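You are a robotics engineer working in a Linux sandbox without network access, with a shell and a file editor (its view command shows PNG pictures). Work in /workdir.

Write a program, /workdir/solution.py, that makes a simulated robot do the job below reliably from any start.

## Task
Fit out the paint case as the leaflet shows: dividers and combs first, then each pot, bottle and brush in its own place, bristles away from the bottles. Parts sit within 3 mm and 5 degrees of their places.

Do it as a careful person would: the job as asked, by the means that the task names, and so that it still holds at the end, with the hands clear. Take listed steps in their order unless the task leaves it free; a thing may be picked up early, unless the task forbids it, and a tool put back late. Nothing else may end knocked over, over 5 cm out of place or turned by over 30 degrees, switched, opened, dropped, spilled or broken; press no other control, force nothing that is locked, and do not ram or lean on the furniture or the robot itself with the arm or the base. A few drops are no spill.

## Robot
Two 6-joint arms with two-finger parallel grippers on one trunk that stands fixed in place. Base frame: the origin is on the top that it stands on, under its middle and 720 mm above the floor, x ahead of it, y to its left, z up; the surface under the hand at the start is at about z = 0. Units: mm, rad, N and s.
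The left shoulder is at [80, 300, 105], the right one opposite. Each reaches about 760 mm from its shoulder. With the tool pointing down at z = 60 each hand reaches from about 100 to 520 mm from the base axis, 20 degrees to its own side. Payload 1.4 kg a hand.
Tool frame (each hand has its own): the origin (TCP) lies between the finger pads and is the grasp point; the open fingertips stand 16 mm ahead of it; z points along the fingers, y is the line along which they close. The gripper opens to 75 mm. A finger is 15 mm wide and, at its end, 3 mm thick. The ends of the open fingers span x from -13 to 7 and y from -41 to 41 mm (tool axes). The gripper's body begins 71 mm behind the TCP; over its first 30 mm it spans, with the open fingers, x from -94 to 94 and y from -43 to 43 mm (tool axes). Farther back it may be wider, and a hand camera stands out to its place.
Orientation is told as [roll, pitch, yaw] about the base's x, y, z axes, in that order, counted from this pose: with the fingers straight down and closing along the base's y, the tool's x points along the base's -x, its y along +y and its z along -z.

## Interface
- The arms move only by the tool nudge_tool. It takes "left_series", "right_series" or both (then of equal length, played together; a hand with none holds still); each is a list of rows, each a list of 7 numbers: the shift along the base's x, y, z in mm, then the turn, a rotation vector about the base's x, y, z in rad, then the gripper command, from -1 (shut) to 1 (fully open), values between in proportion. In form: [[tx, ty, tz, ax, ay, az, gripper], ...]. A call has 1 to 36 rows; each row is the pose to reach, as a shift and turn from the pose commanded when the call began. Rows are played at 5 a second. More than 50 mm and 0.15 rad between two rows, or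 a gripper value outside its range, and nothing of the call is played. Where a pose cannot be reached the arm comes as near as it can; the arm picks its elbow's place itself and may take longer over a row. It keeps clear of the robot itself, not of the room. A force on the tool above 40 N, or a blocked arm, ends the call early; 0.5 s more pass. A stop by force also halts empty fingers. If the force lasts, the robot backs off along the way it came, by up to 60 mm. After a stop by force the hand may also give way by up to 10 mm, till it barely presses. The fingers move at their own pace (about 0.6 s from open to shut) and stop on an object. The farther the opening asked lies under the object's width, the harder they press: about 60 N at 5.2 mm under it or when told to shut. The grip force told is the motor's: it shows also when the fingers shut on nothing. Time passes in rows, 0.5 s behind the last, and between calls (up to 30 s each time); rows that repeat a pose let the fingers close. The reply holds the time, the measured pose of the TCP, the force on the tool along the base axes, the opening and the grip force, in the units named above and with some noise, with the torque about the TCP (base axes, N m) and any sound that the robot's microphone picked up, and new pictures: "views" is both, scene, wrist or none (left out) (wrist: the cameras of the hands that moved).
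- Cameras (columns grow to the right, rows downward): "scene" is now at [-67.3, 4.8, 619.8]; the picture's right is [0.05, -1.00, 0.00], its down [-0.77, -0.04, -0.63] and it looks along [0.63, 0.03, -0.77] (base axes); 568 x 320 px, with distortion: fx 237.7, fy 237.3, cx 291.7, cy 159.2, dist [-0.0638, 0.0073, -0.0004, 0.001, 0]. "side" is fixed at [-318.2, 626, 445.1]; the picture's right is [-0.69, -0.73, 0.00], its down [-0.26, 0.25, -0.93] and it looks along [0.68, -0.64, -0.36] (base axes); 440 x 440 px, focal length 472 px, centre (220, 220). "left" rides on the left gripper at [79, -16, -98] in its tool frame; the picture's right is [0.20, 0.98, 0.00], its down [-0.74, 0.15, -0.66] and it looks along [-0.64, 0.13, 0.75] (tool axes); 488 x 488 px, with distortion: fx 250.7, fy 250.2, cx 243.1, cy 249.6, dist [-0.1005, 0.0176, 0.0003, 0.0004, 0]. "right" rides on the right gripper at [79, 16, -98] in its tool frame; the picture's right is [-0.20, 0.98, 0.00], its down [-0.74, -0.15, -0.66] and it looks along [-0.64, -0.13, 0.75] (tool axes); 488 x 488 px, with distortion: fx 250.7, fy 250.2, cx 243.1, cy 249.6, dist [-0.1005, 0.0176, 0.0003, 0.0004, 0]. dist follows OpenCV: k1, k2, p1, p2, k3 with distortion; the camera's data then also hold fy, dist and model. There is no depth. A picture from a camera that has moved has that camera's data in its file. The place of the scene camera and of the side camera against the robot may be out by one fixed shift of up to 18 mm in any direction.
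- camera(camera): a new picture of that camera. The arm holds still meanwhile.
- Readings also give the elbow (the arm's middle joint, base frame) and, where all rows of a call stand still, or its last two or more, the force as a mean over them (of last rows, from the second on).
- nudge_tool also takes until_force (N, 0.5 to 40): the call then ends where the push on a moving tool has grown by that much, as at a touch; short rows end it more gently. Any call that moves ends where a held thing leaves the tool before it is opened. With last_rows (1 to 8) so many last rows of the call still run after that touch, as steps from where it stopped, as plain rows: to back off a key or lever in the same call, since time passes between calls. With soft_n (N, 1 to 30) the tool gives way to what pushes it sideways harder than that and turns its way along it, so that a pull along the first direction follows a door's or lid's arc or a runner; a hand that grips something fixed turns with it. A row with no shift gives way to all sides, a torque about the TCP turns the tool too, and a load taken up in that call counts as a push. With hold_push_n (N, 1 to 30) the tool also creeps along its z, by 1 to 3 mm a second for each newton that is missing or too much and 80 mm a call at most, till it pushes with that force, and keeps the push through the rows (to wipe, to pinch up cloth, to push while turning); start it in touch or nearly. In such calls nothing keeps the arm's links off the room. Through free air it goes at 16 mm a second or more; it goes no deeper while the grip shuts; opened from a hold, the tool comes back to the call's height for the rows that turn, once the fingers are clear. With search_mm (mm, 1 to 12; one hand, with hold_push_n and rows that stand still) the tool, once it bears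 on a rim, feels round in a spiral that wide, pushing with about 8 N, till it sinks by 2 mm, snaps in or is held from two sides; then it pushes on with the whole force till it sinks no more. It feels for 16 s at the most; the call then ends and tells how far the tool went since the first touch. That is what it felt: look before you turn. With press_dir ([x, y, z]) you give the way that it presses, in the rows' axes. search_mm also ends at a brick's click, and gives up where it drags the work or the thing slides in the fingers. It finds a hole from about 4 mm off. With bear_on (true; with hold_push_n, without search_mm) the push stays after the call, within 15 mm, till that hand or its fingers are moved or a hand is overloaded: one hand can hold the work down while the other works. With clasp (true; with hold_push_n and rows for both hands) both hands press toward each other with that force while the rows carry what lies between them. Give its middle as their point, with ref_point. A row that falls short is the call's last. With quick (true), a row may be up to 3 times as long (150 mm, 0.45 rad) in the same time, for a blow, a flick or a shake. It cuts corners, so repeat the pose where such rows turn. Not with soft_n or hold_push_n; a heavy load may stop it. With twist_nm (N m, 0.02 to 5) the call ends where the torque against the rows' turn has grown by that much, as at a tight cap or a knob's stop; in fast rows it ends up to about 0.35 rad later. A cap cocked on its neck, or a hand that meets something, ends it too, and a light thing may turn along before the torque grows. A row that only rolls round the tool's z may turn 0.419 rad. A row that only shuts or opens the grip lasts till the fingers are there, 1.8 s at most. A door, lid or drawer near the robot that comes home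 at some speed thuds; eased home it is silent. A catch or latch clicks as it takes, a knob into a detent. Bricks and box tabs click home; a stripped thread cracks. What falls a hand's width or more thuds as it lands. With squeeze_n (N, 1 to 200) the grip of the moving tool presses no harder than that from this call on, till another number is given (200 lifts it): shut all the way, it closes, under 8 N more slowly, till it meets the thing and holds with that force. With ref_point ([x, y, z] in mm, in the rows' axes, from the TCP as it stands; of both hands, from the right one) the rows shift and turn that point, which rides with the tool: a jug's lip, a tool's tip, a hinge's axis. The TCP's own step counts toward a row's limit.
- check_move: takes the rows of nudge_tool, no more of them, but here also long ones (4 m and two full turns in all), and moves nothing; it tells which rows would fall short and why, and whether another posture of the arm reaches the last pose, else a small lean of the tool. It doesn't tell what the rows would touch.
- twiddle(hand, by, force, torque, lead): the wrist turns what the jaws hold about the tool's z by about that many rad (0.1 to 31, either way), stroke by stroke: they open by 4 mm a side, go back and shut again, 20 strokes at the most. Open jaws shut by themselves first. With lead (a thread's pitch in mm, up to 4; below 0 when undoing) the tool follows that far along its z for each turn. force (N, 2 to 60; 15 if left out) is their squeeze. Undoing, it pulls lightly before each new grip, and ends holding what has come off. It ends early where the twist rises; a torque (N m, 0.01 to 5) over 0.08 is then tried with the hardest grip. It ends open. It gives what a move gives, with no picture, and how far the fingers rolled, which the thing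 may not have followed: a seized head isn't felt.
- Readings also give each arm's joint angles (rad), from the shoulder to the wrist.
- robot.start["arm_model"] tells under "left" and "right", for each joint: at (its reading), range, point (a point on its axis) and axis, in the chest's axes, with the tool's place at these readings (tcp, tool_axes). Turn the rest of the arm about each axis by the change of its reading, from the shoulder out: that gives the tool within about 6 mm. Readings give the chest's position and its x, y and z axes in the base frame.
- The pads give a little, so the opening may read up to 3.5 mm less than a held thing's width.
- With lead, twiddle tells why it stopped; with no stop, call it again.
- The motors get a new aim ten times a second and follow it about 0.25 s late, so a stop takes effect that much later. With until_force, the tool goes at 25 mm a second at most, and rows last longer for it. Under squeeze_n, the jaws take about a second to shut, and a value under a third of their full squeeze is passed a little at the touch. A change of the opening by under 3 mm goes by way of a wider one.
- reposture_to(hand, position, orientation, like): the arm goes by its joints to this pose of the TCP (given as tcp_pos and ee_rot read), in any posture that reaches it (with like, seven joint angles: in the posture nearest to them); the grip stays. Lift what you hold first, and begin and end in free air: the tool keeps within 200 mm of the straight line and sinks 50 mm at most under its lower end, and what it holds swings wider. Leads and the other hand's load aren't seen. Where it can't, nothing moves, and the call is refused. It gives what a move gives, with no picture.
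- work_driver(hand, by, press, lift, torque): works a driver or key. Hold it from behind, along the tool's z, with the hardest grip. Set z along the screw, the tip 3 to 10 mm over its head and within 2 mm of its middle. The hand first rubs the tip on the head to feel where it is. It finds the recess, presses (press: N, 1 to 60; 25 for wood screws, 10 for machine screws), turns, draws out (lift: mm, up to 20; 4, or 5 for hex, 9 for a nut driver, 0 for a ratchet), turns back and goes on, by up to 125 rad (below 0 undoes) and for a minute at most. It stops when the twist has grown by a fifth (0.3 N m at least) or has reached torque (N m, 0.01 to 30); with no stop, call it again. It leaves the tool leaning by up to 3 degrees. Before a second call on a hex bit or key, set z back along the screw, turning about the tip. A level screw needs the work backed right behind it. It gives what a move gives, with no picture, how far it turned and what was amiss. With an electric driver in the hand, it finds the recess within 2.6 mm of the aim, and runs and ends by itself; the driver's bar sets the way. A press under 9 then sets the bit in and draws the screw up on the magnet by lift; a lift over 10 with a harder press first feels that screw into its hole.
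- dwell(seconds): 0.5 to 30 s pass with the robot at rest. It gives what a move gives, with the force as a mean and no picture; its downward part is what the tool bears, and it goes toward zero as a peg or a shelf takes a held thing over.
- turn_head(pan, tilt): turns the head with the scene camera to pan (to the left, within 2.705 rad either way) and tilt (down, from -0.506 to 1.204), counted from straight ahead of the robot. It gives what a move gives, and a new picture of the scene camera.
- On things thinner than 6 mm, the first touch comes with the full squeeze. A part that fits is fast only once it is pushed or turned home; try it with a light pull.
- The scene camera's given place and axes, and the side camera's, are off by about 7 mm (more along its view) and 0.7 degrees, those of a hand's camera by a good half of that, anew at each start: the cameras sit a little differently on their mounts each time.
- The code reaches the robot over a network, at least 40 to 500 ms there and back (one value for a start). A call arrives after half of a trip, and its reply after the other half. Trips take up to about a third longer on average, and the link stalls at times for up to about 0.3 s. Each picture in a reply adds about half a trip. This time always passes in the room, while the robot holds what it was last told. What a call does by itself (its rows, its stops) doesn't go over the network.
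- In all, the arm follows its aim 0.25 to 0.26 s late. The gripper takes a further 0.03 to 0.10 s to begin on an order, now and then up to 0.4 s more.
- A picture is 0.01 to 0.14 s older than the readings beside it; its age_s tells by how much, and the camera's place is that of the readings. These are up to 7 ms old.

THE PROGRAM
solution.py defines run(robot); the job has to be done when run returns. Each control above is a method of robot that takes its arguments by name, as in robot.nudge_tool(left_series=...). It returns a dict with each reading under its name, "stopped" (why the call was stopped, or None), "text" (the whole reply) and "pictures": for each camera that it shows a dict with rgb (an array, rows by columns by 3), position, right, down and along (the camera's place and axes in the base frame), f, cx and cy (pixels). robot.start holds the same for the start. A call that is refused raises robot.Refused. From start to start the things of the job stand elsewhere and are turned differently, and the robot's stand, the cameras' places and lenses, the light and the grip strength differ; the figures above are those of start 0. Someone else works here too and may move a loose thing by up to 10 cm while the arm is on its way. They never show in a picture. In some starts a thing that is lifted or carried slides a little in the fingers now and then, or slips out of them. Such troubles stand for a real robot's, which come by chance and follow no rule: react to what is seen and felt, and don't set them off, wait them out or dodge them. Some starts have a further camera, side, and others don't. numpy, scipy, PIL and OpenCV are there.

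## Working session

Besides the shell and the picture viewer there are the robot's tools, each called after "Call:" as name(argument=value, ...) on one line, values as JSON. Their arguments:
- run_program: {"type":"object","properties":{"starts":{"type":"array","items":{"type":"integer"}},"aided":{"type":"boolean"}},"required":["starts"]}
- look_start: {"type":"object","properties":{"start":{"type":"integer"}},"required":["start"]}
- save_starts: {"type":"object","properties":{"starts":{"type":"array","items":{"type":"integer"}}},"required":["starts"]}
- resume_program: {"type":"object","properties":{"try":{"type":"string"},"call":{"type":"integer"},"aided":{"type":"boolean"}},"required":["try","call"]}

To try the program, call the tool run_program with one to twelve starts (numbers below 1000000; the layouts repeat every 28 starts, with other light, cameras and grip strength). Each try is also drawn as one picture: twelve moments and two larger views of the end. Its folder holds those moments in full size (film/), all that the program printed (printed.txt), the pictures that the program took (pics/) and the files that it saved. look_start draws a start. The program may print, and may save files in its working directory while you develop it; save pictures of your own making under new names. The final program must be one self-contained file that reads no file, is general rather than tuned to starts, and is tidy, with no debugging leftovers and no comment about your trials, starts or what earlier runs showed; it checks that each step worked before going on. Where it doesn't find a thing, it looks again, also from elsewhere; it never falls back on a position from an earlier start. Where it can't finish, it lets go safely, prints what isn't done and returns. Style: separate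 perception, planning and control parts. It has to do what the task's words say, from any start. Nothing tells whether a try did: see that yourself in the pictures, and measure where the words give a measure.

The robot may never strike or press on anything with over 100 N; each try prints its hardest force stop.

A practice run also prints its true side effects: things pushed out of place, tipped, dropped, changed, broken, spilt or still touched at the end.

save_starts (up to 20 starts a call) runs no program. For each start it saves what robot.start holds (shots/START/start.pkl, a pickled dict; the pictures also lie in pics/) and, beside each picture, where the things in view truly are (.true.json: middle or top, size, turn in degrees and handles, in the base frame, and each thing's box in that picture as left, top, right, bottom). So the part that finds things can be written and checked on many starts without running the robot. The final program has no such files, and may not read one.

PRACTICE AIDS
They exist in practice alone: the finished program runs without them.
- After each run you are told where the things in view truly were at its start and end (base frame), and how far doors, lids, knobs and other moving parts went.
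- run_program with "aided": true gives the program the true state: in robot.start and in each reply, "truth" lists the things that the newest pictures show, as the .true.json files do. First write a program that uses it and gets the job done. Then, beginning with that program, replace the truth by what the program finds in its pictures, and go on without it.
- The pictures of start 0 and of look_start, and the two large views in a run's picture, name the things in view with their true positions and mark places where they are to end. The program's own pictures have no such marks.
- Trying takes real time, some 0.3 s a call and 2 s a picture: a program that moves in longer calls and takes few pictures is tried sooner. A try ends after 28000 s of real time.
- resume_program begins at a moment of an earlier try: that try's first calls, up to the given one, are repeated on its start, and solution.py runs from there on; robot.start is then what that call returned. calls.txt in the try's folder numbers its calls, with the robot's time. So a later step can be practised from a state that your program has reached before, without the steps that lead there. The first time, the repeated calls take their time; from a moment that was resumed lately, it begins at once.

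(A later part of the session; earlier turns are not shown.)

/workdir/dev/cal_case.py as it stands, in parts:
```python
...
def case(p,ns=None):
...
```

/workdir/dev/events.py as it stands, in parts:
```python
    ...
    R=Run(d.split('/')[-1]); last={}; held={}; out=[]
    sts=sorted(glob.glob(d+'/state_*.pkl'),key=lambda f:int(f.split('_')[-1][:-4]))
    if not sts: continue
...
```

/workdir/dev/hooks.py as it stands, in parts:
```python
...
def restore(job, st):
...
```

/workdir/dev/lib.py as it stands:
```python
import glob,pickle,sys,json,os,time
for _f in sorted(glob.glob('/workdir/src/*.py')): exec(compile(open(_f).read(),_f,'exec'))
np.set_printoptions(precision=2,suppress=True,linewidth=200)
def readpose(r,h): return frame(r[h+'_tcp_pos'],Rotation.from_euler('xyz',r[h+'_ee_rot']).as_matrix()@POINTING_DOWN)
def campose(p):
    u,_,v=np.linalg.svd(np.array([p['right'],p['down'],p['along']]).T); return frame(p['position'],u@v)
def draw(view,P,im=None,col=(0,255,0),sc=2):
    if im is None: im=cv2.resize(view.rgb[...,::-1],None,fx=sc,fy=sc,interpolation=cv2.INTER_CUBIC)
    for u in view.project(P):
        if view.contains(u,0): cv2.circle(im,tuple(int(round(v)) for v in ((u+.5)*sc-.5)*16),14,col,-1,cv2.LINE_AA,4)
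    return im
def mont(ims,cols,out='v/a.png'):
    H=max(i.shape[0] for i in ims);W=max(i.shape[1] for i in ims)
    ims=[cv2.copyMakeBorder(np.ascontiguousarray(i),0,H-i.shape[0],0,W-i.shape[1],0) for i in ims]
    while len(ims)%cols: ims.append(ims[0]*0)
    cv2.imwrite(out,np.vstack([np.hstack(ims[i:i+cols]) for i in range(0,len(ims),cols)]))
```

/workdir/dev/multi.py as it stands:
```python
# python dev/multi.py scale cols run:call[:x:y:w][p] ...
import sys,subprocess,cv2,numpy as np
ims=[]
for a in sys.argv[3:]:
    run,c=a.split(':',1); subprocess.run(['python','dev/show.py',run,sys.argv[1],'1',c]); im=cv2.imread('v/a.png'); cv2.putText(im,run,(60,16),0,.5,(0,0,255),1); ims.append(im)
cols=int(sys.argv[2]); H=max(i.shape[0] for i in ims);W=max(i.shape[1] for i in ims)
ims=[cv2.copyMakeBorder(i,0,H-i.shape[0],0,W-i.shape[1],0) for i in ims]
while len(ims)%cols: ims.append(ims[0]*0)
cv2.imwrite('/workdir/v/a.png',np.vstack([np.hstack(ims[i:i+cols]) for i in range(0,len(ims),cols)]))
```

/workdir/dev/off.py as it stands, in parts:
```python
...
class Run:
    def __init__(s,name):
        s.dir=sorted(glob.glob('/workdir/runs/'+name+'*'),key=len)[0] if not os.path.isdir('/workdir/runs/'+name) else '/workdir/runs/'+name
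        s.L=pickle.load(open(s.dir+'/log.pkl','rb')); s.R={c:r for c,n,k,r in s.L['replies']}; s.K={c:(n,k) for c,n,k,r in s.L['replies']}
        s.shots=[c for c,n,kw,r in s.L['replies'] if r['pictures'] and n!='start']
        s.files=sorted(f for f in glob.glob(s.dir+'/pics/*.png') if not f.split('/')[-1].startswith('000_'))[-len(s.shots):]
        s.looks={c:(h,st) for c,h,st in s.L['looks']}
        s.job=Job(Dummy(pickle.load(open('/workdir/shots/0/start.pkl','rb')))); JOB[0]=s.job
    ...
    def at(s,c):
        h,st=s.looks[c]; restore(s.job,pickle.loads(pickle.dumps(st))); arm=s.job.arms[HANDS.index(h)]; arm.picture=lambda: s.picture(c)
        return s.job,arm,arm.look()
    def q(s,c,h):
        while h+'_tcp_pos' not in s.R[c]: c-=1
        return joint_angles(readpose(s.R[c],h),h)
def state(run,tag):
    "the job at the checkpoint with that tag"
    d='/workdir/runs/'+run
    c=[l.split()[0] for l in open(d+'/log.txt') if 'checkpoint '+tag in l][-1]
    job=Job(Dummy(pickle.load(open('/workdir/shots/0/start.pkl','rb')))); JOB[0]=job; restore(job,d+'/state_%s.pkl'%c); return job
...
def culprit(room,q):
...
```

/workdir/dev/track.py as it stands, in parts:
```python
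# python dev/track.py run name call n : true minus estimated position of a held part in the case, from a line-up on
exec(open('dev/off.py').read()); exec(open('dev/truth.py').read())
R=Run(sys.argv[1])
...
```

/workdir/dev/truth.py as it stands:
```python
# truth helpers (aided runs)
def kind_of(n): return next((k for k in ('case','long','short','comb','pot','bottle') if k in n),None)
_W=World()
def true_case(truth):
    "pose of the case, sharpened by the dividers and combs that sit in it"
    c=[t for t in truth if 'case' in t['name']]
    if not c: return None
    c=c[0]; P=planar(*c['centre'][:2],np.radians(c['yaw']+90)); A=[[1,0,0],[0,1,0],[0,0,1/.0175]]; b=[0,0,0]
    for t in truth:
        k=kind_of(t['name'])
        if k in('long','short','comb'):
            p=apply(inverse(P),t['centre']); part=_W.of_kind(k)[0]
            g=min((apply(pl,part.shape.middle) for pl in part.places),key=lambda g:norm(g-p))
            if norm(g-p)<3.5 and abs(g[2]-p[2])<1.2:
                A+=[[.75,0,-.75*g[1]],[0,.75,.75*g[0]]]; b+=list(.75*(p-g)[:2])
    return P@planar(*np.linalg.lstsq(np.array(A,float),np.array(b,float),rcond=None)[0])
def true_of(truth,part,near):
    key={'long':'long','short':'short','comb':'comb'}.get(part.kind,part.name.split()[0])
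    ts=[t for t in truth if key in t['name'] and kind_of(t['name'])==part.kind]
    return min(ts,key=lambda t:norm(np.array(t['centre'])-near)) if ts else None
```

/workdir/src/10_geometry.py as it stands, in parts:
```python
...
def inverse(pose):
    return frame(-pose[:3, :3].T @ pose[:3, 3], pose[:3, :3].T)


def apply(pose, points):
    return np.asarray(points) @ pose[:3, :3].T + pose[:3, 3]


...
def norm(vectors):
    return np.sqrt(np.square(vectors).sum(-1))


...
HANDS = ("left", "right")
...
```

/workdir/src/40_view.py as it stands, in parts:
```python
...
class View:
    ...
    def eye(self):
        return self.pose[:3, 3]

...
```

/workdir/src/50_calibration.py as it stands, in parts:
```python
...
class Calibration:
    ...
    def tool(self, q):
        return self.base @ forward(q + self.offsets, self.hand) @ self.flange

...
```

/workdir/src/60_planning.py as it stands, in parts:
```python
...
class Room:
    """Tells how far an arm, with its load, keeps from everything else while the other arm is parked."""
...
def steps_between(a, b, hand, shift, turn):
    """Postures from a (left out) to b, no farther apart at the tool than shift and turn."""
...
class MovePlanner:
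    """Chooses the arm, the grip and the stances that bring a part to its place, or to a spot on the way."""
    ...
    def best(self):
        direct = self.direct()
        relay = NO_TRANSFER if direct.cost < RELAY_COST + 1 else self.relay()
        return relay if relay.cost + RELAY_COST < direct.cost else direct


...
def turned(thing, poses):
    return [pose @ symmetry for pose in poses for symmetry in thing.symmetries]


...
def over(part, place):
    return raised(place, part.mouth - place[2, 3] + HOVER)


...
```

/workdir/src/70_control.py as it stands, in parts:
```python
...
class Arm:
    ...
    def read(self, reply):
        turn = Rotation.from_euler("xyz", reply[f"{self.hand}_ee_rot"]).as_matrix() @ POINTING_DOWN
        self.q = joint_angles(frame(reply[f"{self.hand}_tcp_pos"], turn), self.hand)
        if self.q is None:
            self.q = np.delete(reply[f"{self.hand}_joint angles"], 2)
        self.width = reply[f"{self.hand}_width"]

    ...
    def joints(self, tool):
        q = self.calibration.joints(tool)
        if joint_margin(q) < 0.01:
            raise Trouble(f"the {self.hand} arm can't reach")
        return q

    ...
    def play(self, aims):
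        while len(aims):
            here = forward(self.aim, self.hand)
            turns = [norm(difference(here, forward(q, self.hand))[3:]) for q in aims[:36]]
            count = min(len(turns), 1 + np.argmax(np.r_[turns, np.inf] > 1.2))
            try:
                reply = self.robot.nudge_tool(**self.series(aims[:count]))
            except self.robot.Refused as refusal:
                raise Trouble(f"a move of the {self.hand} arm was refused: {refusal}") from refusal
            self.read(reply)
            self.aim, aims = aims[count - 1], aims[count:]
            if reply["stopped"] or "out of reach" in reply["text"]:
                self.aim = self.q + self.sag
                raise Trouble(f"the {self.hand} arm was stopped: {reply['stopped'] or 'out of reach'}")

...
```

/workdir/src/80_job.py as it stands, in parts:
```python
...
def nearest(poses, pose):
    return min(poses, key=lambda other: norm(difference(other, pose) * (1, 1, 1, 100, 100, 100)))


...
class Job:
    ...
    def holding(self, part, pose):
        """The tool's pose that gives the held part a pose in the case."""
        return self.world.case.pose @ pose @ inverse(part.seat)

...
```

```bash
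cd /workdir && export OMP_NUM_THREADS=1 OPENBLAS_NUM_THREADS=1 && cat > dev/t.py <<'E'
exec(open('dev/off.py').read())
for run,c0,c1,name in (('027_start18',305,313,'red'),('027_start18',426,431,'blue'),('027_start20',314,319,'orange'),('027_start23',586,591,'blue'),('025_start15',297,302,'orange'),('025_start15',307,311,'orange')):
    r=Run(run); print(run)
    for c in range(c0,c1):
        n,k=r.K[c]; x=r.R[c]; h=[h for h in HANDS if h+'_series' in k]
        t=[(t['centre'],t.get('yaw'),t.get('tilt')) for t in x.get('truth',[]) if name+' paint' in t['name']]
        if h: h=h[0]; hh=h; print(' ',c,'t%.1f'%x['time'],len(k[h+'_series']),np.array(x[h+'_tcp_pos']),'w',x[h+'_width'],'F',x[h+'_grasp_force'],(x['stopped'] or '')[:18],[l for l in x['text'].split('\n') if 'ound' in l],t)
        else: print(' ',c,n,t)
print(r.R[310]['text'])
E
python dev/t.py; python dev/multi.py 1 3 027_start18:303 027_start18:310 027_start18:314
```

```text
027_start18
  305 t716.9 14 [452.1 307.7  70.1] w 49.7 F 0.2  [] [([449.0, 308.0, 40.0], -131.0, 0)]
  306 t718.2 2 [452.3 307.4  70.1] w 34.6 F 51.9  [] [([449.0, 308.0, 40.0], -131.0, 0)]
  307 t719.8 4 [452.1 307.   90.4] w 34.4 F 52.5  [] [([449.0, 308.0, 50.0], -132.0, 0)]
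  308 t721.2 3 [453.6 305.2 132.1] w 0.0 F 35.2  [] [([449.0, 308.0, 40.0], -140.0, 1)]
  309 dwell [([448.0, 308.0, 40.0], -141.0, 0)]
  310 camera [([448.0, 308.0, 40.0], -141.0, 0)]
  311 t727.0 3 [453.9 305.8 133.7] w 0.0 F 35.1 stopped in row 1 ( [] [([448.0, 308.0, 40.0], -141.0, 0)]
  312 t730.6 10 [419.6 345.2 137.6] w 74.9 F 0.0  [] [([448.0, 308.0, 40.0], -141.0, 0)]
027_start18
  426 t982.4 14 [  96.2 -179.9   70.6] w 49.6 F 0.0  [] [([108.0, -163.0, 28.0], -47.0, 0)]
  427 t983.8 2 [  96.5 -179.9   70.9] w 34.8 F 52.1  [] [([110.0, -165.0, 28.0], -46.0, 1)]
  428 t985.3 4 [  96.9 -178.4   93.2] w 34.8 F 52.3  [] [([111.0, -164.0, 50.0], -46.0, 1)]
  429 t989.9 19 [419.4 112.2 227. ] w 0.0 F 40.0 stopped in row 17  [] [([422.0, -32.0, 18.0], 70.0, 90)]
  430 t992.7 6 [412.  158.4 152.2] w 74.7 F 0.1  [] [([422.0, -32.0, 18.0], 70.0, 90)]
027_start20
  314 t705.8 8 [ 303.1 -218.2   61.7] w 50.4 F 0.1  [] [([313.0, -206.0, 28.0], 107.0, 0)]
  315 t707.1 2 [ 302.9 -218.3   61.8] w 34.7 F 59.4  [] [([312.0, -206.0, 28.0], 107.0, 0)]
  316 t708.6 4 [ 301.5 -215.1   80.1] w 34.7 F 59.8  [] [([311.0, -202.0, 46.0], 107.0, 1)]
  317 t711.3 17 [417.1 -56.4 162.9] w 0.0 F 45.9 stopped in row 9 ( [] [([376.0, -149.0, 18.0], 173.0, 90)]
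  318 t716.4 15 [476.4 468.5 191.9] w 0.0 F 45.9  [] [([376.0, -149.0, 18.0], 173.0, 90)]
027_start23
  586 t1256.9 14 [ 431.4 -313.3   54.3] w 49.4 F 0.0  [] [([429.0, -312.0, 28.0], -5.0, 0)]
  587 t1258.1 2 [ 431.5 -313.2   54.4] w 34.6 F 57.1  [] [([429.0, -313.0, 28.0], -5.0, 0)]
  588 t1259.5 4 [ 430.1 -313.7   76.7] w 34.6 F 57.2  [] [([428.0, -313.0, 50.0], -5.0, 1)]
  589 t1262.4 12 [ 427.4 -177.6  159.9] w 0.2 F 44.1 stopped in row 11  [] [([429.0, -222.0, 53.0], 19.0, 56)]
  590 t1265.9 10 [ 398.6 -146.9  140.5] w 75.1 F 0.0  [] [([429.0, -222.0, 53.0], 19.0, 56)]
025_start15
  297 t715.7 14 [ 72.9 164.8  51.5] w 49.7 F 0.1  [] [([66.0, 153.0, 28.0], 122.0, 0)]
  298 t718.0 8 [ 73.4 160.6  56. ] w 49.7 F 0.1  [] [([66.0, 153.0, 28.0], 122.0, 0)]
  299 t719.7 2 [ 73.2 160.6  56.1] w 34.6 F 52.8  [] [([66.0, 153.0, 28.0], 122.0, 0)]
  300 t721.8 4 [ 73.4 161.6  80.7] w 0.0 F 40.7 stopped in row 4 ( [] [([67.0, 154.0, 28.0], 124.0, 0)]
  301 t723.0 2 [ 73.4 161.6  80.7] w 20.1 F 0.1  [] [([67.0, 154.0, 28.0], 124.0, 0)]
025_start15
  307 t740.2 14 [ 73.2 163.5  54.7] w 49.8 F 0.1  [] [([67.0, 154.0, 28.0], 124.0, 0)]
  308 t741.5 2 [ 73.3 163.5  54.8] w 34.6 F 52.9  [] [([67.0, 154.0, 28.0], 124.0, 0)]
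  309 t742.9 4 [ 74.2 163.   79.6] w 0.0 F 37.0  [] [([68.0, 156.0, 28.0], 123.0, 0)]
  310 t743.9 14 [ 74.7 162.5  80.4] w 0.0 F 36.8 stopped in row 1 ( [] [([68.0, 156.0, 28.0], 123.0, 0)]
time: 743.9
left_tcp_pos: [74.7, 162.5, 80.4]
left_ee_rot: [0.014, -0.092, -0.824]
left_contact_force: [-1.1, 1.0, 0.4]
left_ft_torque: [0.01, -0.03, -0.01]
left_width: 0.0
left_grasp_force: 36.8
left_joint angles: [1.37, -0.445, 0.0, 2.334, 1.182, 1.63, 0.545]
left_elbow: [41.7, 392.1, 342.6]
right_tcp_pos: [-161.5, -603.6, 133.9]
right_ee_rot: [-0.002, -0.091, -2.197]
right_contact_force: [-0.7, -0.7, 0.1]
right_ft_torque: [-0.02, -0.04, -0.03]
right_width: 75.0
right_grasp_force: 0.1
right_joint angles: [-2.199, 0.51, 0.0, 1.134, 1.405, 1.573, -0.002]
right_elbow: [-30.2, -421.8, 335.7]
left joints allow a turn about the tool's z of: [0.524, -1.571]
chest position: [0.1, -0.2, 104.9]
chest axes: [[1.0, 0.0, 0.0], [0.0, 1.0, 0.0], [0.0, 0.0, 1.0]]
head pan, tilt: [-0.002, 0.998]
stopped in row 1 (left hand): the held thing left the tool; the commanded pose is now the measured one
```

View /workdir/v/a.png

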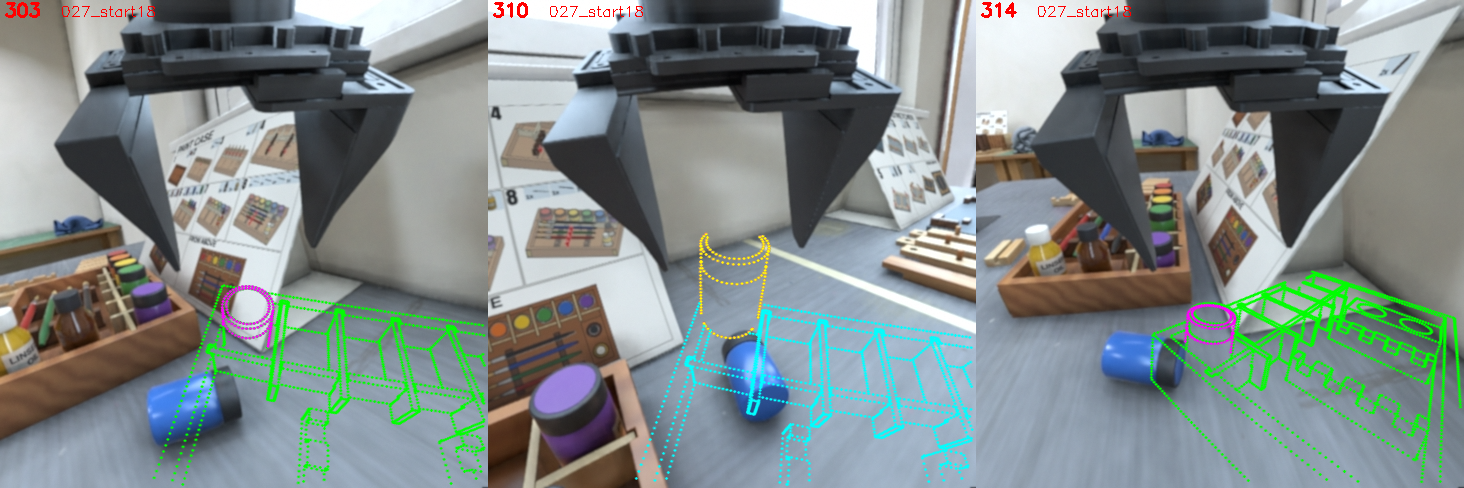

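```bash
cd /workdir && export OMP_NUM_THREADS=1 OPENBLAS_NUM_THREADS=1 && cat > dev/t.py <<'E'
exec(open('dev/off.py').read()); exec(open('dev/truth.py').read())
import re
out=collections.defaultdict(list)
for d in sorted(glob.glob('/workdir/runs/02[457]_*')):
    R=Run(d.split('/')[-1]); job=R.job; by={p.name:p for p in job.world.parts}; cur=None
    restore(job,sorted(glob.glob(d+'/state_*.pkl'),key=lambda f:int(f.split('_')[-1][:-4]))[-1])
    for l in open(d+'/log.txt'):
        m=re.match(r'(\d+) plan (.*?) (left|right) ',l)
        if m: cur=(by[m[2]],job.arms[HANDS.index(m[3])])
        m=re.match(r'(\d+) width',l)
        if m and cur[0].kind!='brush':
            c=int(m[1]); p,arm=cur; rel=[]
            while c in R.R and len(rel)<12:
                x=R.R[c]
                if arm.hand+'_width' in x and abs(x[arm.hand+'_width']-p.width)>4: break
                if 'truth' in x and R.K[c][0]=='nudge_tool':
                    T=arm.calibration.tool(R.q(c,arm.hand)); t=true_of(x['truth'],p,T[:3,3])
                    if t and norm(t['centre']-T[:3,3])<110: rel.append((c,apply(inverse(T),t['centre'])))
                if R.K[c][0]=='camera': break
                c+=1
            if len(rel)>1: out[p.kind].append((d[-11:],p.name,rel[0][0],np.array([r[1]-rel[0][1] for r in rel[1:]])))
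for k,v in out.items():
    z=np.array([r[3][-1,2] for r in v]); print(k,len(v),np.percentile(z,(0,5,25,50,75,95,100)))
    for r in v:
        if np.abs(r[3][:,2]).max()>5.5: print('   ',r[0],r[1],r[2],r[3][:,2],r[3][-1])
E
python dev/t.py
```

```text
long 27 [-4.13 -2.86 -1.49 -0.78 -0.14  1.67 18.17]
    027_start23 long divider 117 [18.61 18.17] [ 2.63  0.44 18.17]
short 120 [-5.86 -4.27 -1.77 -0.41  0.68  2.56  7.2 ]
    /024_start3 short divider 5 130 [0.98 5.7  7.2 ] [ 4.42 -1.68  7.2 ]
    027_start27 short divider 3 183 [-0.2   5.65] [-1.22  4.39  5.65]
    027_start27 short divider 5 261 [ 0.55 -5.86] [-1.46  1.75 -5.86]
comb 46 [-6.77 -5.   -3.1  -1.46 -0.36  1.26  6.84]
    024_start10 comb 2 133 [ 0.42 -2.05  2.75  5.37  6.84] [-2.18 -0.79  6.84]
    /024_start5 comb 2 162 [ 0.11 -5.87] [ 1.53 -3.2  -5.87]
    027_start26 comb 1 245 [ 0.45 -6.84 -6.77] [-0.02 -2.33 -6.77]
pot 174 [-8.25 -6.06 -3.13 -0.95  0.64  2.71 78.68]
    /024_start1 orange pot 215 [-0.22 -5.62 -7.64] [-1.29 -8.09 -7.64]
    /024_start1 yellow pot 234 [-0.73 -4.09 -6.02] [ 2.26 -6.67 -6.02]
    /024_start2 green pot 245 [-0.65 -5.89] [-5.51 -0.95 -5.89]
    /024_start4 purple pot 288 [ 0.64 -6.35] [-1.84 -1.31 -6.35]
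    /024_start5 blue pot 229 [-0.07 -6.05] [-1.67 -3.81 -6.05]
    /024_start7 red pot 178 [-0.39 -8.1  -8.25] [-2.86 -3.86 -8.25]
    /024_start7 orange pot 195 [ 0.34 -6.06] [-3.96 -2.41 -6.06]
    025_start13 red pot 271 [ 0.36 -5.89 -6.78 -7.57] [-5.72  5.06 -7.57]
    025_start13 yellow pot 312 [-0.41 -7.7 ] [-5.96 -0.38 -7.7 ]
    025_start14 green pot 391 [-0.73 10.18] [12.54  4.88 10.18]
    025_start14 green pot 478 [0.16 6.05] [6.5  1.56 6.05]
    027_start17 green pot 389 [-0.29 -6.09] [-6.39 -1.46 -6.09]
    027_start17 blue pot 432 [-0.19 -6.59] [-5.38 -0.4  -6.59]
    027_start18 red pot 306 [10.28] [ 1.26  0.43 10.28]
    027_start20 yellow pot 783 [-0.19  9.15] [ 8.21 -3.05  9.15]
    027_start22 red pot 277 [ 0.1  -6.06] [-1.31 -2.07 -6.06]
    027_start23 blue pot 1322 [21.66 78.68] [-88.66 -50.08  78.68]
    027_start24 orange pot 423 [ 0.09 -4.65 -6.65] [-3.88 -1.68 -6.65]
bottle 19 [-3.7  -3.04 -1.35  0.51  1.03  1.36  1.93]
```

```bash
cd /workdir && for s in 16 18 23 24; do ls runs/027_start$s/pics/*.png | wc -l; ls runs/027_start$s/pics/*.png | sed -n '1p;5p;6p;$p' | tr '\n' ' '; grep -cE "camera|turn_head" runs/027_start$s/calls.txt; done; head -30 runs/027_start18/calls.txt | cut -c1-150; cat runs/027_start18/pics/$(ls runs/027_start18/pics | grep json | sed -n 20p) | head -c 700; df -h /workdir | tail -1
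```

```text
32
runs/027_start16/pics/000_left.png runs/027_start16/pics/007_scene.png runs/027_start16/pics/014_right.png runs/027_start16/pics/147_left.png 28
386
runs/027_start18/pics/000_left.png runs/027_start18/pics/007_scene.png runs/027_start18/pics/014_right.png runs/027_start18/pics/991_right.png 382
411
runs/027_start23/pics/000_left.png runs/027_start23/pics/007_scene.png runs/027_start23/pics/014_left.png runs/027_start23/pics/999_right.png 407
123
runs/027_start24/pics/000_left.png runs/027_start24/pics/007_scene.png runs/027_start24/pics/014_right.png runs/027_start24/pics/776_left.png 119
1 4.8 s nudge_tool
2 7.5 s nudge_tool
3 10.9 s nudge_tool
4 13.5 s nudge_tool
5 14.9 s turn_head
6 48.8 s nudge_tool
7 51.3 s nudge_tool
8 55.3 s nudge_tool
9 56.6 s dwell
10 56.8 s camera
11 59.9 s nudge_tool
12 61.1 s dwell
13 61.3 s camera
14 64.5 s nudge_tool
15 65.8 s dwell
16 66.0 s camera
17 69.4 s nudge_tool
18 71.8 s nudge_tool
19 73.0 s dwell
20 73.3 s camera
21 76.5 s nudge_tool
22 77.8 s nudge_tool
23 79.1 s dwell
24 79.3 s camera
25 81.4 s nudge_tool
26 82.7 s dwell
27 83.0 s camera
28 96.7 s nudge_tool
29 99.5 s nudge_tool
30 103.4 s nudge_tool
{"position": [199.8, 439.0, 167.6], "right": [0.7336, 0.6734, 0.0916], "down": [0.1127, -0.2533, 0.9608], "along": [0.6702, -0.6945, -0.2617], "f": 250.7, "cx": 243.1, "cy": 249.6, "fy": 250.2, "dist": [-0.1005, 0.0176, 0.0003, 0.0004, 0], "model": "radial", "age_s": 0.03}/dev/vda        252G  3.5G   78G   5% /
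```

```bash
cd /workdir && for s in 16 19; do grep -A8 "plan long" runs/027_start$s/log.txt | cut -c1-150 | head -10; done; grep -B3 -A3 "no clear way" runs/027_start26/log.txt | cut -c1-150;  grep -E "plan red pot|admitted|TROUBLE red" runs/027_start24/log.txt | cut -c1-150 | head -24
```

```text
97 plan long divider left 0.81 False [-67.5    0.    28.     0.     0.     3.14]
105   locate ['stand'] e0.85 c0.93 s1.96 sh0.79 [-0.74  1.09  1.73  0.34  0.1  -0.56] 0.9s
105   locate ['long divider'] e0.91 c0.62 s1.37 sh0.41 [ 0.16  0.05  0.01  0.17 -0.12 -0.01] 0.4s
107 at grip [-0.5   0.91 -0.67  0.32  0.07  0.01]
108 width 4.30 [-0.08  0.82 -0.75  0.21  0.07 -0.05]
109 TROUBLE long divider there is no clear way for the left arm
110 TROUBLE long divider there is no clear way for the left arm
111 TROUBLE long divider there is no clear way for the left arm
112 TROUBLE long divider there is no room to set the long divider down
100 plan long divider left 0.93 False [-67.5    0.    28.    -0.31   0.     3.13]
108   locate ['stand'] e0.87 c0.93 s1.94 sh0.80 [ 0.84  1.42  2.6   0.62  0.28 -0.25] 0.4s
108   locate ['long divider'] e0.96 c0.62 s1.44 sh0.45 [ 0.05  0.12 -0.01  0.31  0.06 -0.02] 0.2s
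110 at grip [ 0.13  0.31 -0.33  0.06  0.04  0.01]
111 width 4.50 [ 0.22  0.31 -0.43  0.06  0.04  0.01]
112 TROUBLE long divider there is no clear way for the left arm
113 TROUBLE long divider there is no clear way for the left arm
114 TROUBLE long divider there is no clear way for the left arm
115 TROUBLE long divider there is no room to set the long divider down
118   locate ['long divider'] e0.89 c0.76 s1.52 sh0.43 [ 0.15  0.01  0.11  0.01 -0.02 -0.  ] 0.4s
120 at grip [-0.06  0.21 -1.08  0.08  0.01  0.01]
121 width 4.30 [-0.06  0.21 -1.08  0.08  0.01  0.01]
122 TROUBLE long divider there is no clear way for the left arm
126   locate ['long divider'] e0.96 c0.89 s0.92 sh0.29 [ 0.69 -0.09 -0.5   0.02  0.24 -0.01] 0.6s
126   locate ['case'] e0.97 c0.91 s1.90 sh0.47 [ 0.32 -0.15 -0.04 -0.46 -0.05 -0.16] 0.7s
126 checkpoint lined up long divider wall 821
341 plan red pot left 1.74 False [ 0.   0.  56.   0.   0.2  0. ]
345 not admitted [1.41 0.64 1.04 1.4  1.39 1.65]
345 plan red pot left 1.92 False [ 0.   0.  56.   0.  -0.6  0. ]
351 not admitted [ 1.41  0.65  0.99  1.39  1.01 -1.47]
351 plan red pot left 1.93 False [ 0.    0.   56.    0.   -0.75  0.  ]
355 not admitted [ 1.44  0.16  1.84  0.48  1.15 -0.53]
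355 plan red pot left 2.08 False [ 0.   0.  56.   0.  -0.6  0. ]
359 not admitted [ 1.43  0.49  1.27  1.1   1.05 -1.14]
359 plan red pot left 2.09 False [ 0.   0.  56.   0.   0.4  0. ]
365 not admitted [1.33 0.46 1.39 1.12 1.2  1.86]
365 plan red pot left 2.02 False [ 0.    0.   56.    0.   -0.45  0.  ]
371 not admitted [ 1.57  0.36  1.43  0.89  1.48 -0.25]
371 plan red pot left 2.57 False [ 0.    0.   56.    0.   -0.75  0.  ]
375 not admitted [ 1.39  0.31  1.64  0.69  1.01 -0.83]
375 plan red pot left 2.69 False [ 0.   0.  56.   0.  -0.6  0. ]
379 not admitted [ 1.55  0.23  1.69  0.62  1.43 -0.25]
379 TROUBLE red pot the red pot can't be made out
379 plan red pot left 2.85 False [ 0.   0.  56.   0.  -0.9  0. ]
383 not admitted [ 1.28  0.68  1.11  1.35  0.71 -1.63]
383 plan red pot left 2.75 False [ 0.    0.   56.    0.   -0.45  0.  ]
387 not admitted [ 1.49  0.55  1.13  1.21  1.19 -1.09]
387 plan red pot left 2.89 False [ 0.   0.  56.   0.  -0.9  0. ]
391 not admitted [ 1.29  0.43  1.54  0.86  0.74 -1.2 ]
391 plan red pot left 3.08 False [ 0.   0.  56.   0.  -0.9  0. ]
```

```bash
cd /workdir && export OMP_NUM_THREADS=1 OPENBLAS_NUM_THREADS=1 && python - <<'E'
s=open('dev/off.py').read()
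s=s.replace("s.files=sorted(f for f in glob.glob(s.dir+'/pics/*.png') if not f.split('/')[-1].startswith('000_'))[-len(s.shots):]","s.files=sorted((f for f in glob.glob(s.dir+'/pics/*.png') if not f.split('/')[-1].startswith('000_')),key=lambda f:int(f.split('/')[-1].split('_')[0]))[-len(s.shots):]")
open('dev/off.py','w').write(s)
E
cat > dev/t.py <<'E'
exec(open('dev/off.py').read())
def held(run,c_look,c_now):
    r=Run(run); job,arm,view=r.at(c_look); w=job.world; part=w.parts[0]
    plan=MovePlanner(w,job.arms,part).best(); arm.q=arm.aim=r.q(c_now,arm.hand); part.holder=arm; part.seat=inverse(plan.grip); arm.opening=0
    part.place=nearest(turned(part,[part.place]),inverse(w.case.pose)@plan.target)
    return job,arm,part,arm.joints(job.holding(part,over(part,part.place)))
if __name__=='__main__':
  for run,a,b in (('027_start16',105,109),('027_start19',108,112),('027_start26',118,122)):
    job,arm,part,goal=held(run,a,b); room=Room(job.world,arm,0,part,part.seat); start=arm.q
    print(run,start,goal,culprit(room,start),culprit(room,goal)); t=time.time(); [room.at(goal) for _ in range(100)]; print((time.time()-t)*10,'ms')
    sh=np.eye(6)[1]
    for lift in (0,0.12,0.25,0.4):
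        route=[start,start-lift*sh,goal-lift*sh,goal]; P=[q for a,b in zip(route,route[1:]) for q in steps_between(a,b,arm.hand,20,0.08)]
        k=np.argmin([room.at(q) for q in P]); print('  ',lift,k,len(P),culprit(room,P[k]))
E
python dev/t.py; cp dev/t.py dev/heldroute.py
```

```text
027_start16 [ 1.16  0.12  1.97  1.11  1.52 -0.44] [0.27 0.4  1.45 1.35 1.54 1.89] 15.5 stand [96.  1. 28.] 30.0 case [206.  -3.  28.]
6.022305488586426 ms
   0 7 43 0.6 own shoulder [206.   2.  -2.]
   0.12 8 46 4.4 own shoulder [206.   2.  -2.]
   0.25 10 50 7.8 own shoulder [206.   2.  -2.]
   0.4 12 54 10.4 own shoulder [206.   2.  -2.]
027_start19 [ 1.24  0.02  2.11  1.15  1.62 -0.39] [-0.2   0.35  1.54  1.25  1.37  1.32] 16.3 stand [43.  2. 37.] 30.0 case [-76.   3.  13.]
8.242406845092773 ms
   0 9 42 -27.9 trunk [197.   2.  68.]
   0.12 9 44 -20.9 trunk [197.  -3.  68.]
   0.25 13 49 -17.2 own shoulder [193.   2.  37.]
   0.4 14 52 -17.1 own shoulder [193.   2.  37.]
027_start26 [ 1.13 -0.    2.08  0.93  1.46 -0.66] [ 0.7   0.56  1.19  1.29  1.45 -0.85] 15.0 stand [115.   1.  11.] 30.0 case [-67.   3.  38.]
6.622931957244873 ms
   0 2 14 -2.6 case [203.   1.  -2.]
   0.12 2 17 2.7 case [208.   2.  -3.]
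   0.25 3 21 9.8 case [208.   2.  -3.]
   0.4 3 26 9.4 case [208.   2.  -3.]
```

```bash
cd /workdir && grep -nE "TROUBLE|found|plan |inspected" runs/027_start23/log.txt | awk -F: '$1>0' | cut -d: -f2- | awk '$1>=589 && $1<1400' | cut -c1-130 | grep -vE "brush|bottle" | head -60; grep -E "locate .'blue pot" runs/027_start23/log.txt | awk '$1>1200 && $1<1345' | cut -c1-120 | head -12
```

```text
589 TROUBLE blue pot the right arm was stopped: stopped in row 11 (right hand): the held thing left the tool; the commanded pose i
658 TROUBLE blue pot the blue pot is nowhere to be seen
723 TROUBLE blue pot the blue pot is nowhere to be seen
794 TROUBLE blue pot the blue pot is nowhere to be seen
866 TROUBLE blue pot the blue pot is nowhere to be seen
937 TROUBLE blue pot the blue pot is nowhere to be seen
1006 TROUBLE blue pot the blue pot is nowhere to be seen
1006 plan purple pot right 1.05 False [ 0.   0.  56.   0.  -0.6  0. ]
1019 TROUBLE purple pot something is in the right hand's way
1032 TROUBLE purple pot the purple pot can't be lined up with its place
1055 TROUBLE purple pot the purple pot can't be lined up with its place
1066 plan purple pot right 0.31 False [ 0.   0.  56.   0.  -0.3  0. ]
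1078 TROUBLE purple pot something is in the right hand's way
1091 TROUBLE purple pot the purple pot can't be lined up with its place
1102 plan purple pot right 0.66 False [ 0.    0.   56.    0.   -0.15  0.  ]
1114 TROUBLE purple pot something is in the right hand's way
1120 TROUBLE purple pot something is in the right hand's way
1316 plan blue pot right 0.41 False [ 0.   0.  56.   0.  -0.3  0. ]
1336 inspected blue pot [-0.72  1.23 -0.02 -0.01  0.01  0.  ]
1336 plan purple pot right 0.21 False [ 0.   0.  56.   0.  -0.3  0. ]
1316   locate ['blue pot'] e0.39 c0.03 s0.06 sh0.66 [-0.25 -0.94  3.36  0.41  0.01  0.  ] 0.3s
1316   locate ['blue pot'] e0.39 c0.13 s0.32 sh0.79 [-10.65   1.86  10.09  -8.58  -3.19   0.31] 0.5s
1316   locate ['blue pot'] e0.45 c0.21 s0.33 sh0.65 [-24.35  -4.93   1.     0.06  -0.02   0.02] 0.3s
1316   locate ['blue pot'] e0.77 c0.16 s1.11 sh0.80 [ -4.17 -18.63   4.48   0.13  -0.04  -0.  ] 0.3s
1316   locate ['blue pot'] e0.49 c0.43 s0.68 sh0.57 [ -5.61 -15.69   3.24   0.05   0.01  -0.  ] 0.3s
1316   locate ['blue pot'] e0.33 c0.35 s0.67 sh0.64 [ 2.04  6.75 -1.23 -0.02  0.01 -0.  ] 0.3s
1316   locate ['blue pot'] e0.33 c0.33 s0.54 sh0.63 [-21.95  -0.65  -1.03  -0.01  -0.04   0.  ] 0.3s
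1319   locate ['blue pot'] e0.82 c0.20 s0.88 sh0.15 [-5.63 -3.65  0.52 -0.05 -0.08 -0.01] 0.7s
1327   locate ['blue pot'] e0.89 c0.20 s1.00 sh0.94 [ 0.19 -0.55 -1.01 -0.03 -0.05  0.  ] 0.5s
1336   locate ['blue pot'] e0.92 c0.18 s1.02 sh0.67 [-0.07  1.59 -0.13  0.39  0.91  0.  ] 0.4s
1336   locate ['blue pot'] e0.93 c0.19 s1.05 sh0.68 [ 0.7   1.24 -0.02  0.    0.01  0.  ] 0.4s
```

```bash
cd /workdir && export OMP_NUM_THREADS=1 OPENBLAS_NUM_THREADS=1 && awk '$1>=1006 && $1<=1034' runs/027_start23/log.txt | cut -c1-130; python dev/multi.py 0.75 4 027_start23:1017 027_start23:1023 027_start23:1026 027_start23:1316
```

```text
1006 TROUBLE blue pot the blue pot is nowhere to be seen
1006 checkpoint done blue pot wall 3777
1006 plan purple pot right 1.05 False [ 0.   0.  56.   0.  -0.6  0. ]
1010   locate ['purple pot'] e0.95 c0.64 s1.95 sh1.00 [-2.56  1.41  0.29  0.23  0.31  0.02] 0.6s
1012 at grip [-0.64 -1.14  1.67  0.3   0.18 -0.11]
1013 width 34.60 [-0.75 -1.04  1.78  0.29  0.18 -0.22]
1018   locate ['purple pot'] e0.91 c0.51 s0.96 sh0.95 [-1.95 -0.32  2.19 -0.04 -0.51 -0.  ] 0.6s
1018   locate ['case'] e0.82 c0.62 s1.48 sh0.91 [ 2.2   0.74 -0.65  0.15 -0.08 -0.27] 2.1s
1018 checkpoint lined up purple pot wall 3816
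1019 TROUBLE purple pot something is in the right hand's way
1023   locate ['purple pot'] e0.95 c0.30 s1.06 sh0.95 [ 0.75 -0.17 -0.29 -0.02  0.38  0.  ] 0.6s
1023   locate ['case'] e0.70 c0.26 s0.60 sh0.11 [-2.41 -1.32 -1.64 -0.8   0.46  0.16] 1.9s
1023   locate ['case'] e0.26 c0.26 s0.38 sh0.85 [ 1.46 -2.16  2.79  0.63 -0.14  3.23] 1.8s
1023   locate ['case'] e0.28 c0.10 s0.36 sh0.89 [ 1.76  2.92 -0.66  0.28  0.49 -2.67] 1.7s
1023   locate ['case'] e0.30 c0.18 s0.31 sh0.67 [-12.28  -5.72  -5.23  -0.41   0.03   1.06] 1.8s
1023   locate ['case'] e0.25 c0.16 s0.27 sh0.70 [-0.65 -7.91 -1.8  -0.23  0.28 -2.72] 1.8s
1026   locate ['purple pot'] e0.84 c0.28 s0.95 sh0.94 [ 0.44 -0.16 -0.08 -0.02 -0.16 -0.  ] 0.4s
1026   locate ['case'] e0.67 c0.31 s0.64 sh0.09 [-2.37 -2.27 -1.   -0.24  0.33  0.24] 1.1s
1026   locate ['case'] e0.24 c0.01 s0.27 sh0.92 [-1.19 -0.42 -0.24 -0.14  0.33 -0.01] 1.7s
1026   locate ['case'] e0.29 c0.20 s0.34 sh0.67 [-12.36  -2.35  -2.21  -0.23  -0.09   4.19] 1.9s
1026   locate ['case'] e0.33 c0.30 s0.28 sh0.39 [-7.51 -3.32  0.38  0.55  0.29 -0.36] 1.8s
1026   locate ['case'] e0.28 c0.10 s0.25 sh0.78 [ 0.74 13.47 -0.46  0.13  0.25  3.31] 2.1s
1029   locate ['purple pot'] e0.91 c0.28 s1.04 sh0.95 [-0.56 -0.02  0.11 -0.03  0.21  0.  ] 0.6s
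1029   locate ['case'] e0.67 c0.22 s0.57 sh0.14 [-1.98 -2.24 -1.13 -0.48  0.28  0.14] 1.9s
1029   locate ['case'] e0.27 c0.10 s0.34 sh0.87 [ 5.33 -1.38 -0.46 -0.19 -0.02  1.81] 2.2s
1029   locate ['case'] e0.31 c0.17 s0.33 sh0.71 [-13.58  -2.24   2.44   0.45  -0.21  -0.65] 2.1s
1029   locate ['case'] e0.29 c0.20 s0.36 sh0.83 [ 3.95 -5.79 -2.59 -0.48  0.09  7.43] 2.0s
1029   locate ['case'] e0.28 c0.12 s0.31 sh0.77 [ 0.72 -5.86 -4.22  0.17  0.24 -0.42] 2.2s
1032   locate ['purple pot'] e0.82 c0.28 s0.94 sh0.94 [ 0.53 -0.   -0.11  0.02 -0.15 -0.  ] 0.5s
1032   locate ['case'] e0.69 c0.30 s0.62 sh0.10 [-1.96 -2.8  -1.35 -0.93  0.4   0.08] 1.6s
1032   locate ['case'] e0.28 c0.15 s0.30 sh0.71 [-10.75   2.1   -0.57  -0.25   0.68  -1.61] 2.4s
1032   locate ['case'] e0.23 c0.26 s0.37 sh0.86 [ 7.63  0.97 -1.53 -0.21  0.02  1.97] 2.3s
1032   locate ['case'] e0.23 c0.13 s0.19 sh0.65 [-8.62 -6.42  2.96 -0.28 -0.16 -0.83] 2.0s
1032   locate ['case'] e0.29 c0.11 s0.24 sh0.79 [ 7.54 15.59 -1.69 -0.21 -0.21  1.8 ] 2.1s
1032 TROUBLE purple pot the purple pot can't be lined up with its placeTraceback (most recent call last):
  File "/workdir/dev/show.py", line 10, in <module>
    c=int(a); im=cv2.imread(files[shots.index(c)]); wrist=im.shape[0]==im.shape[1]
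                                  ~~~~~~~~~~~^^^
ValueError: 1017 is not in list
```

View /workdir/v/a.png

```text
read_image /workdir/v/a.png failed: ret.returncode=1, ret.stderr=b'convert: the picture is 5856x488 pixels; each side may be at most 4096\n'
```

```bash
cd /workdir && export OMP_NUM_THREADS=1 OPENBLAS_NUM_THREADS=1 && sed -i "s|files=sorted(\(f for f in .*\))\[|files=sorted((\1),key=lambda f:int(f.split('/')[-1].split('_')[0]))[|" dev/show.py && sed -n 1,12p dev/show.py | cut -c1-220; python dev/multi.py 0.75 4 027_start23:1018 027_start23:1023 027_start23:1026 027_start23:1319; grep -E "^101[0-9] " runs/027_start23/calls.txt | head -3
```

```text
# python dev/show.py run scale cols call... : pictures with the best fits drawn (rotated upright)
import sys,pickle,glob,cv2,numpy as np
run=sorted(glob.glob('/workdir/runs/'+sys.argv[1]+'*'),key=len)[0]; sc=float(sys.argv[2]); cols=int(sys.argv[3]); L=pickle.load(open(run+'/log.pkl','rb'))
shots=[c for c,n,kw,r in L['replies'] if r['pictures'] and n!='start']
files=sorted((f for f in glob.glob(run+'/pics/*.png') if not f.split('/')[-1].startswith('000_')),key=lambda f:int(f.split('/')[-1].split('_')[0]))[-len(shots):]
ims=[]
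for a in sys.argv[4:] or shots:
    a=str(a); plain=a.endswith('p'); a=a.rstrip('p'); crop=None
    if ':' in a: a,*crop=a.split(':'); crop=[int(c) for c in crop]
    c=int(a); im=cv2.imread(files[shots.index(c)]); wrist=im.shape[0]==im.shape[1]
    im=cv2.resize(im,None,fx=sc,fy=sc,interpolation=cv2.INTER_CUBIC if sc>1 else cv2.INTER_AREA)
    for k,(cc,score,px) in enumerate([f for f in L['fits'] if f[0]==c and not plain]):
1010 2234.7 s camera
1011 2235.3 s check_move
1012 2238.7 s nudge_tool
```

View /workdir/v/a.png

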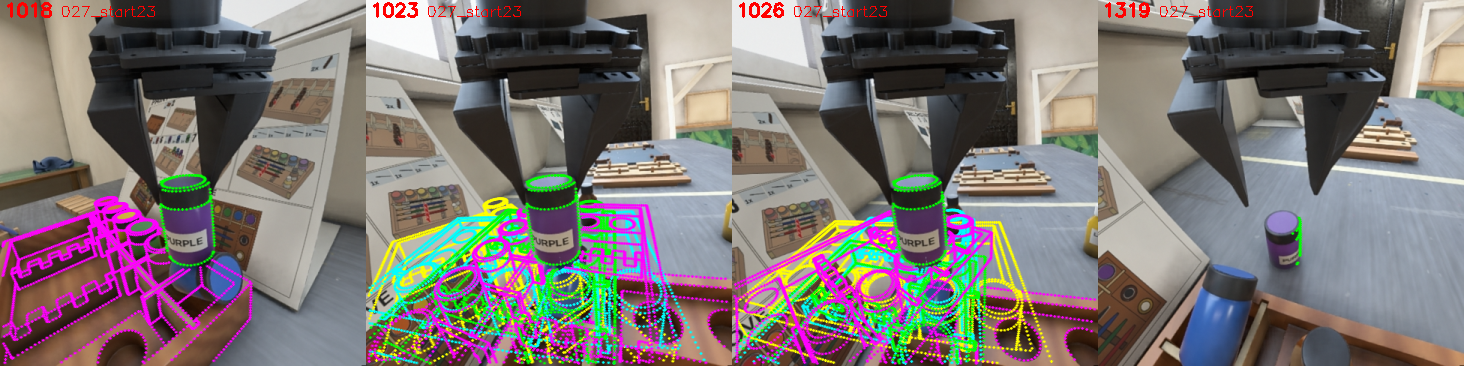

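```bash
cd /workdir && export OMP_NUM_THREADS=1 OPENBLAS_NUM_THREADS=1 && grep -E "red brush" runs/027_start18/log.txt | grep -vE "locate" | cut -c1-130 | head -12; grep -E "oil bottle" runs/027_start20/log.txt | grep -vE "locate" | cut -c1-130 | head -14; grep -E "comb 2" runs/027_start23/log.txt | grep -vE "locate" | cut -c1-130 | head -7; sed -n '/plan comb 2/,/done comb 2/p' runs/027_start24/log.txt | cut -c1-120 | head -44
```

```text
1080 plan red brush left 2.48 False [-10.   0.   8.   0.   0.   0.]
1090 checkpoint lined up red brush wall 4377
1104   measured red brush [-0.85 -2.25  0.15 -0.08  0.   -0.31]
1109   measured red brush [-1.05 -1.92  0.22  0.   -0.    0.06]
1112   measured red brush [-1.76 -2.13  0.36 -0.   -0.    0.07]
1112 inspected red brush [-1.05 -2.13  0.22 -0.   -0.    0.06]
1112 TROUBLE red brush the red brush isn't in its place
1112 plan red brush None inf False None
1112 TROUBLE red brush the red brush is out of reach
1115 plan red brush None inf False None
1115 TROUBLE red brush the red brush is out of reach
1118 plan red brush None inf False None
5 found oil bottle [ 142.69 -260.67   -0.09] 0.90 1.48
922 plan oil bottle None inf False None
922 TROUBLE oil bottle the oil bottle is out of reach
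926 plan oil bottle None inf False None
926 TROUBLE oil bottle the oil bottle is out of reach
931 plan oil bottle None inf False None
931 TROUBLE oil bottle the oil bottle is out of reach
934 plan oil bottle None inf False None
934 TROUBLE oil bottle the oil bottle is out of reach
937 plan oil bottle right 5.92 False [ 0.   0.  50.   0.   0.2  0. ]
943 plan oil bottle right 5.23 False [ 0.   0.  50.   0.   0.2  0. ]
957 checkpoint lined up oil bottle wall 3660
967   measured oil bottle [-0.32  0.9  -0.05 -0.25  0.04  0.  ]
967 inspected oil bottle [-0.32  0.9  -0.05 -0.25  0.04  0.  ]
5 found comb 2 [222.44   0.35   1.3 ] 0.95 1.62
370 plan comb 2 None inf False None
370 TROUBLE comb 2 the comb 2 is out of reach
379 plan comb 2 right 1.67 False [ 0.    0.   26.    0.   -0.15  0.  ]
390 checkpoint lined up comb 2 wall 1630
399   measured comb 2 [-0.   -0.17 -0.07  0.26  0.13 -0.05]
399 inspected comb 2 [-0.   -0.17 -0.07  0.26  0.13 -0.05]
256 plan comb 2 left 2.37 False [ 0.    0.   26.   -0.31  0.    3.13]
259   locate ['comb 1'] e0.87 c0.69 s1.78 sh1.00 [-0.54  0.63  2.27 -0.5   0.07 -0.28] 0.6s
261 at grip [ 0.16 -0.05 -0.4  -0.04  0.13 -0.21]
262 width 11.50 [ 0.46 -0.36 -0.11 -0.17  0.15 -0.08]
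266   locate ['comb 1'] e0.80 c0.27 s0.82 sh0.47 [-2.9  -0.06  1.9   0.11  4.91 -0.14] 0.4s
266   locate ['case'] e0.91 c0.88 s1.72 sh0.53 [-0.89  1.28 -0.14  0.1   0.34  0.24] 1.1s
266 checkpoint lined up comb 2 wall 1334
267   over [0.4  0.28 0.64]
268   step 0 [ 0.31 -0.8   4.03] slack 4 [-0.25 -0.12 -0.1 ]
269   step 0 [ 1.11 -0.26  3.96] slack 4 [-0.61 -0.49  0.02]
270   step 1 [-1.97 -1.21  6.79] slack 5 [-0.93  0.29  0.05]
271   step 1 [-0.73 -1.11  7.26] slack 5 [-0.85  0.58  0.25]
272   step 1 [-2.82 -1.12  6.48] slack 5 [-0.81  0.19  0.13]
273   step 1 [-1.64 -2.2   7.36] slack 5 [-1.1   0.44  0.73]
274   step 1 [-0.96  0.28  6.38] slack 5 [-0.95  0.18 -0.92]
275   step 1 [ 0.92 -1.51  7.52] slack 5 [-0.86  0.64  0.25]
276   step 1 [-2.43 -1.57  5.7 ] slack 5 [-0.85 -0.44  0.15]
277   step 1 [-1.98 -2.43  6.7 ] slack 5 [-0.85  0.3   1.06]
278   step 1 [-2.12  0.34  7.35] slack 5 [-1.09  0.46 -1.51]
278 TROUBLE comb 2 the comb 2 doesn't go in
282   locate ['comb 1'] e0.78 c0.26 s0.81 sh0.47 [-0.01  0.01 -0.18  0.08  0.07 -0.07] 0.5s
282   locate ['case'] e0.87 c0.89 s1.75 sh0.51 [-0.94 -1.09  0.06  0.15  0.35 -0.14] 1.2s
282 checkpoint lined up comb 2 wall 1423
283   over [ 1.16 -1.03  0.2 ]
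284   step 0 [1.08 0.06 3.64] slack 4 [ 0.12 -0.03  0.27]
285   step 1 [-2.23 -0.54  6.8 ] slack 5 [-0.36  0.55 -0.09]
286   step 1 [-1.28 -1.04  7.58] slack 5 [-0.34  0.95  0.25]
287   step 1 [-2.5  -0.91  6.14] slack 5 [-0.54  0.13  0.08]
288   step 1 [-1.47 -1.25  6.81] slack 5 [-0.28  0.44  0.69]
289   step 1 [-1.83  0.68  6.6 ] slack 5 [-0.59  0.41 -0.88]
290   step 1 [ 0.66 -0.64  6.98] slack 5 [-0.38  0.71  0.2 ]
291   step 1 [-2.25 -1.09  5.26] slack 5 [-0.21 -0.35 -0.01]
292   step 1 [-1.95 -1.37  6.51] slack 5 [-0.33  0.44  0.99]
293   step 1 [-2.41  1.45  7.26] slack 5 [-0.63  0.69 -1.49]
293 TROUBLE comb 2 the comb 2 doesn't go in
297   locate ['comb 1'] e0.82 c0.25 s0.83 sh0.47 [-0.   -0.02 -1.56  0.1  -0.04 -0.09] 0.5s
297   locate ['case'] e0.86 c0.89 s1.72 sh0.50 [0.47 0.69 0.27 0.19 0.38 0.09] 1.4s
297 checkpoint lined up comb 2 wall 1509
301   over [-2.32 -3.07  4.19]
302   step 0 [-2.36 -3.34 12.85] slack 4 [-1.38  0.17  0.62]
303   step 0 [-2.29 -3.01 12.71] slack 4 [-1.78  0.03  0.07]
304   step 0 [-2.45 -2.88 12.78] slack 4 [-0.91  0.2  -0.11]
305   step 0 [-2.41 -2.53 12.6 ] slack 4 [-0.93  0.31 -0.51]
306   step 0 [-3.19 -0.29 12.11] slack 4 [-0.75  0.43  0.8 ]
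```

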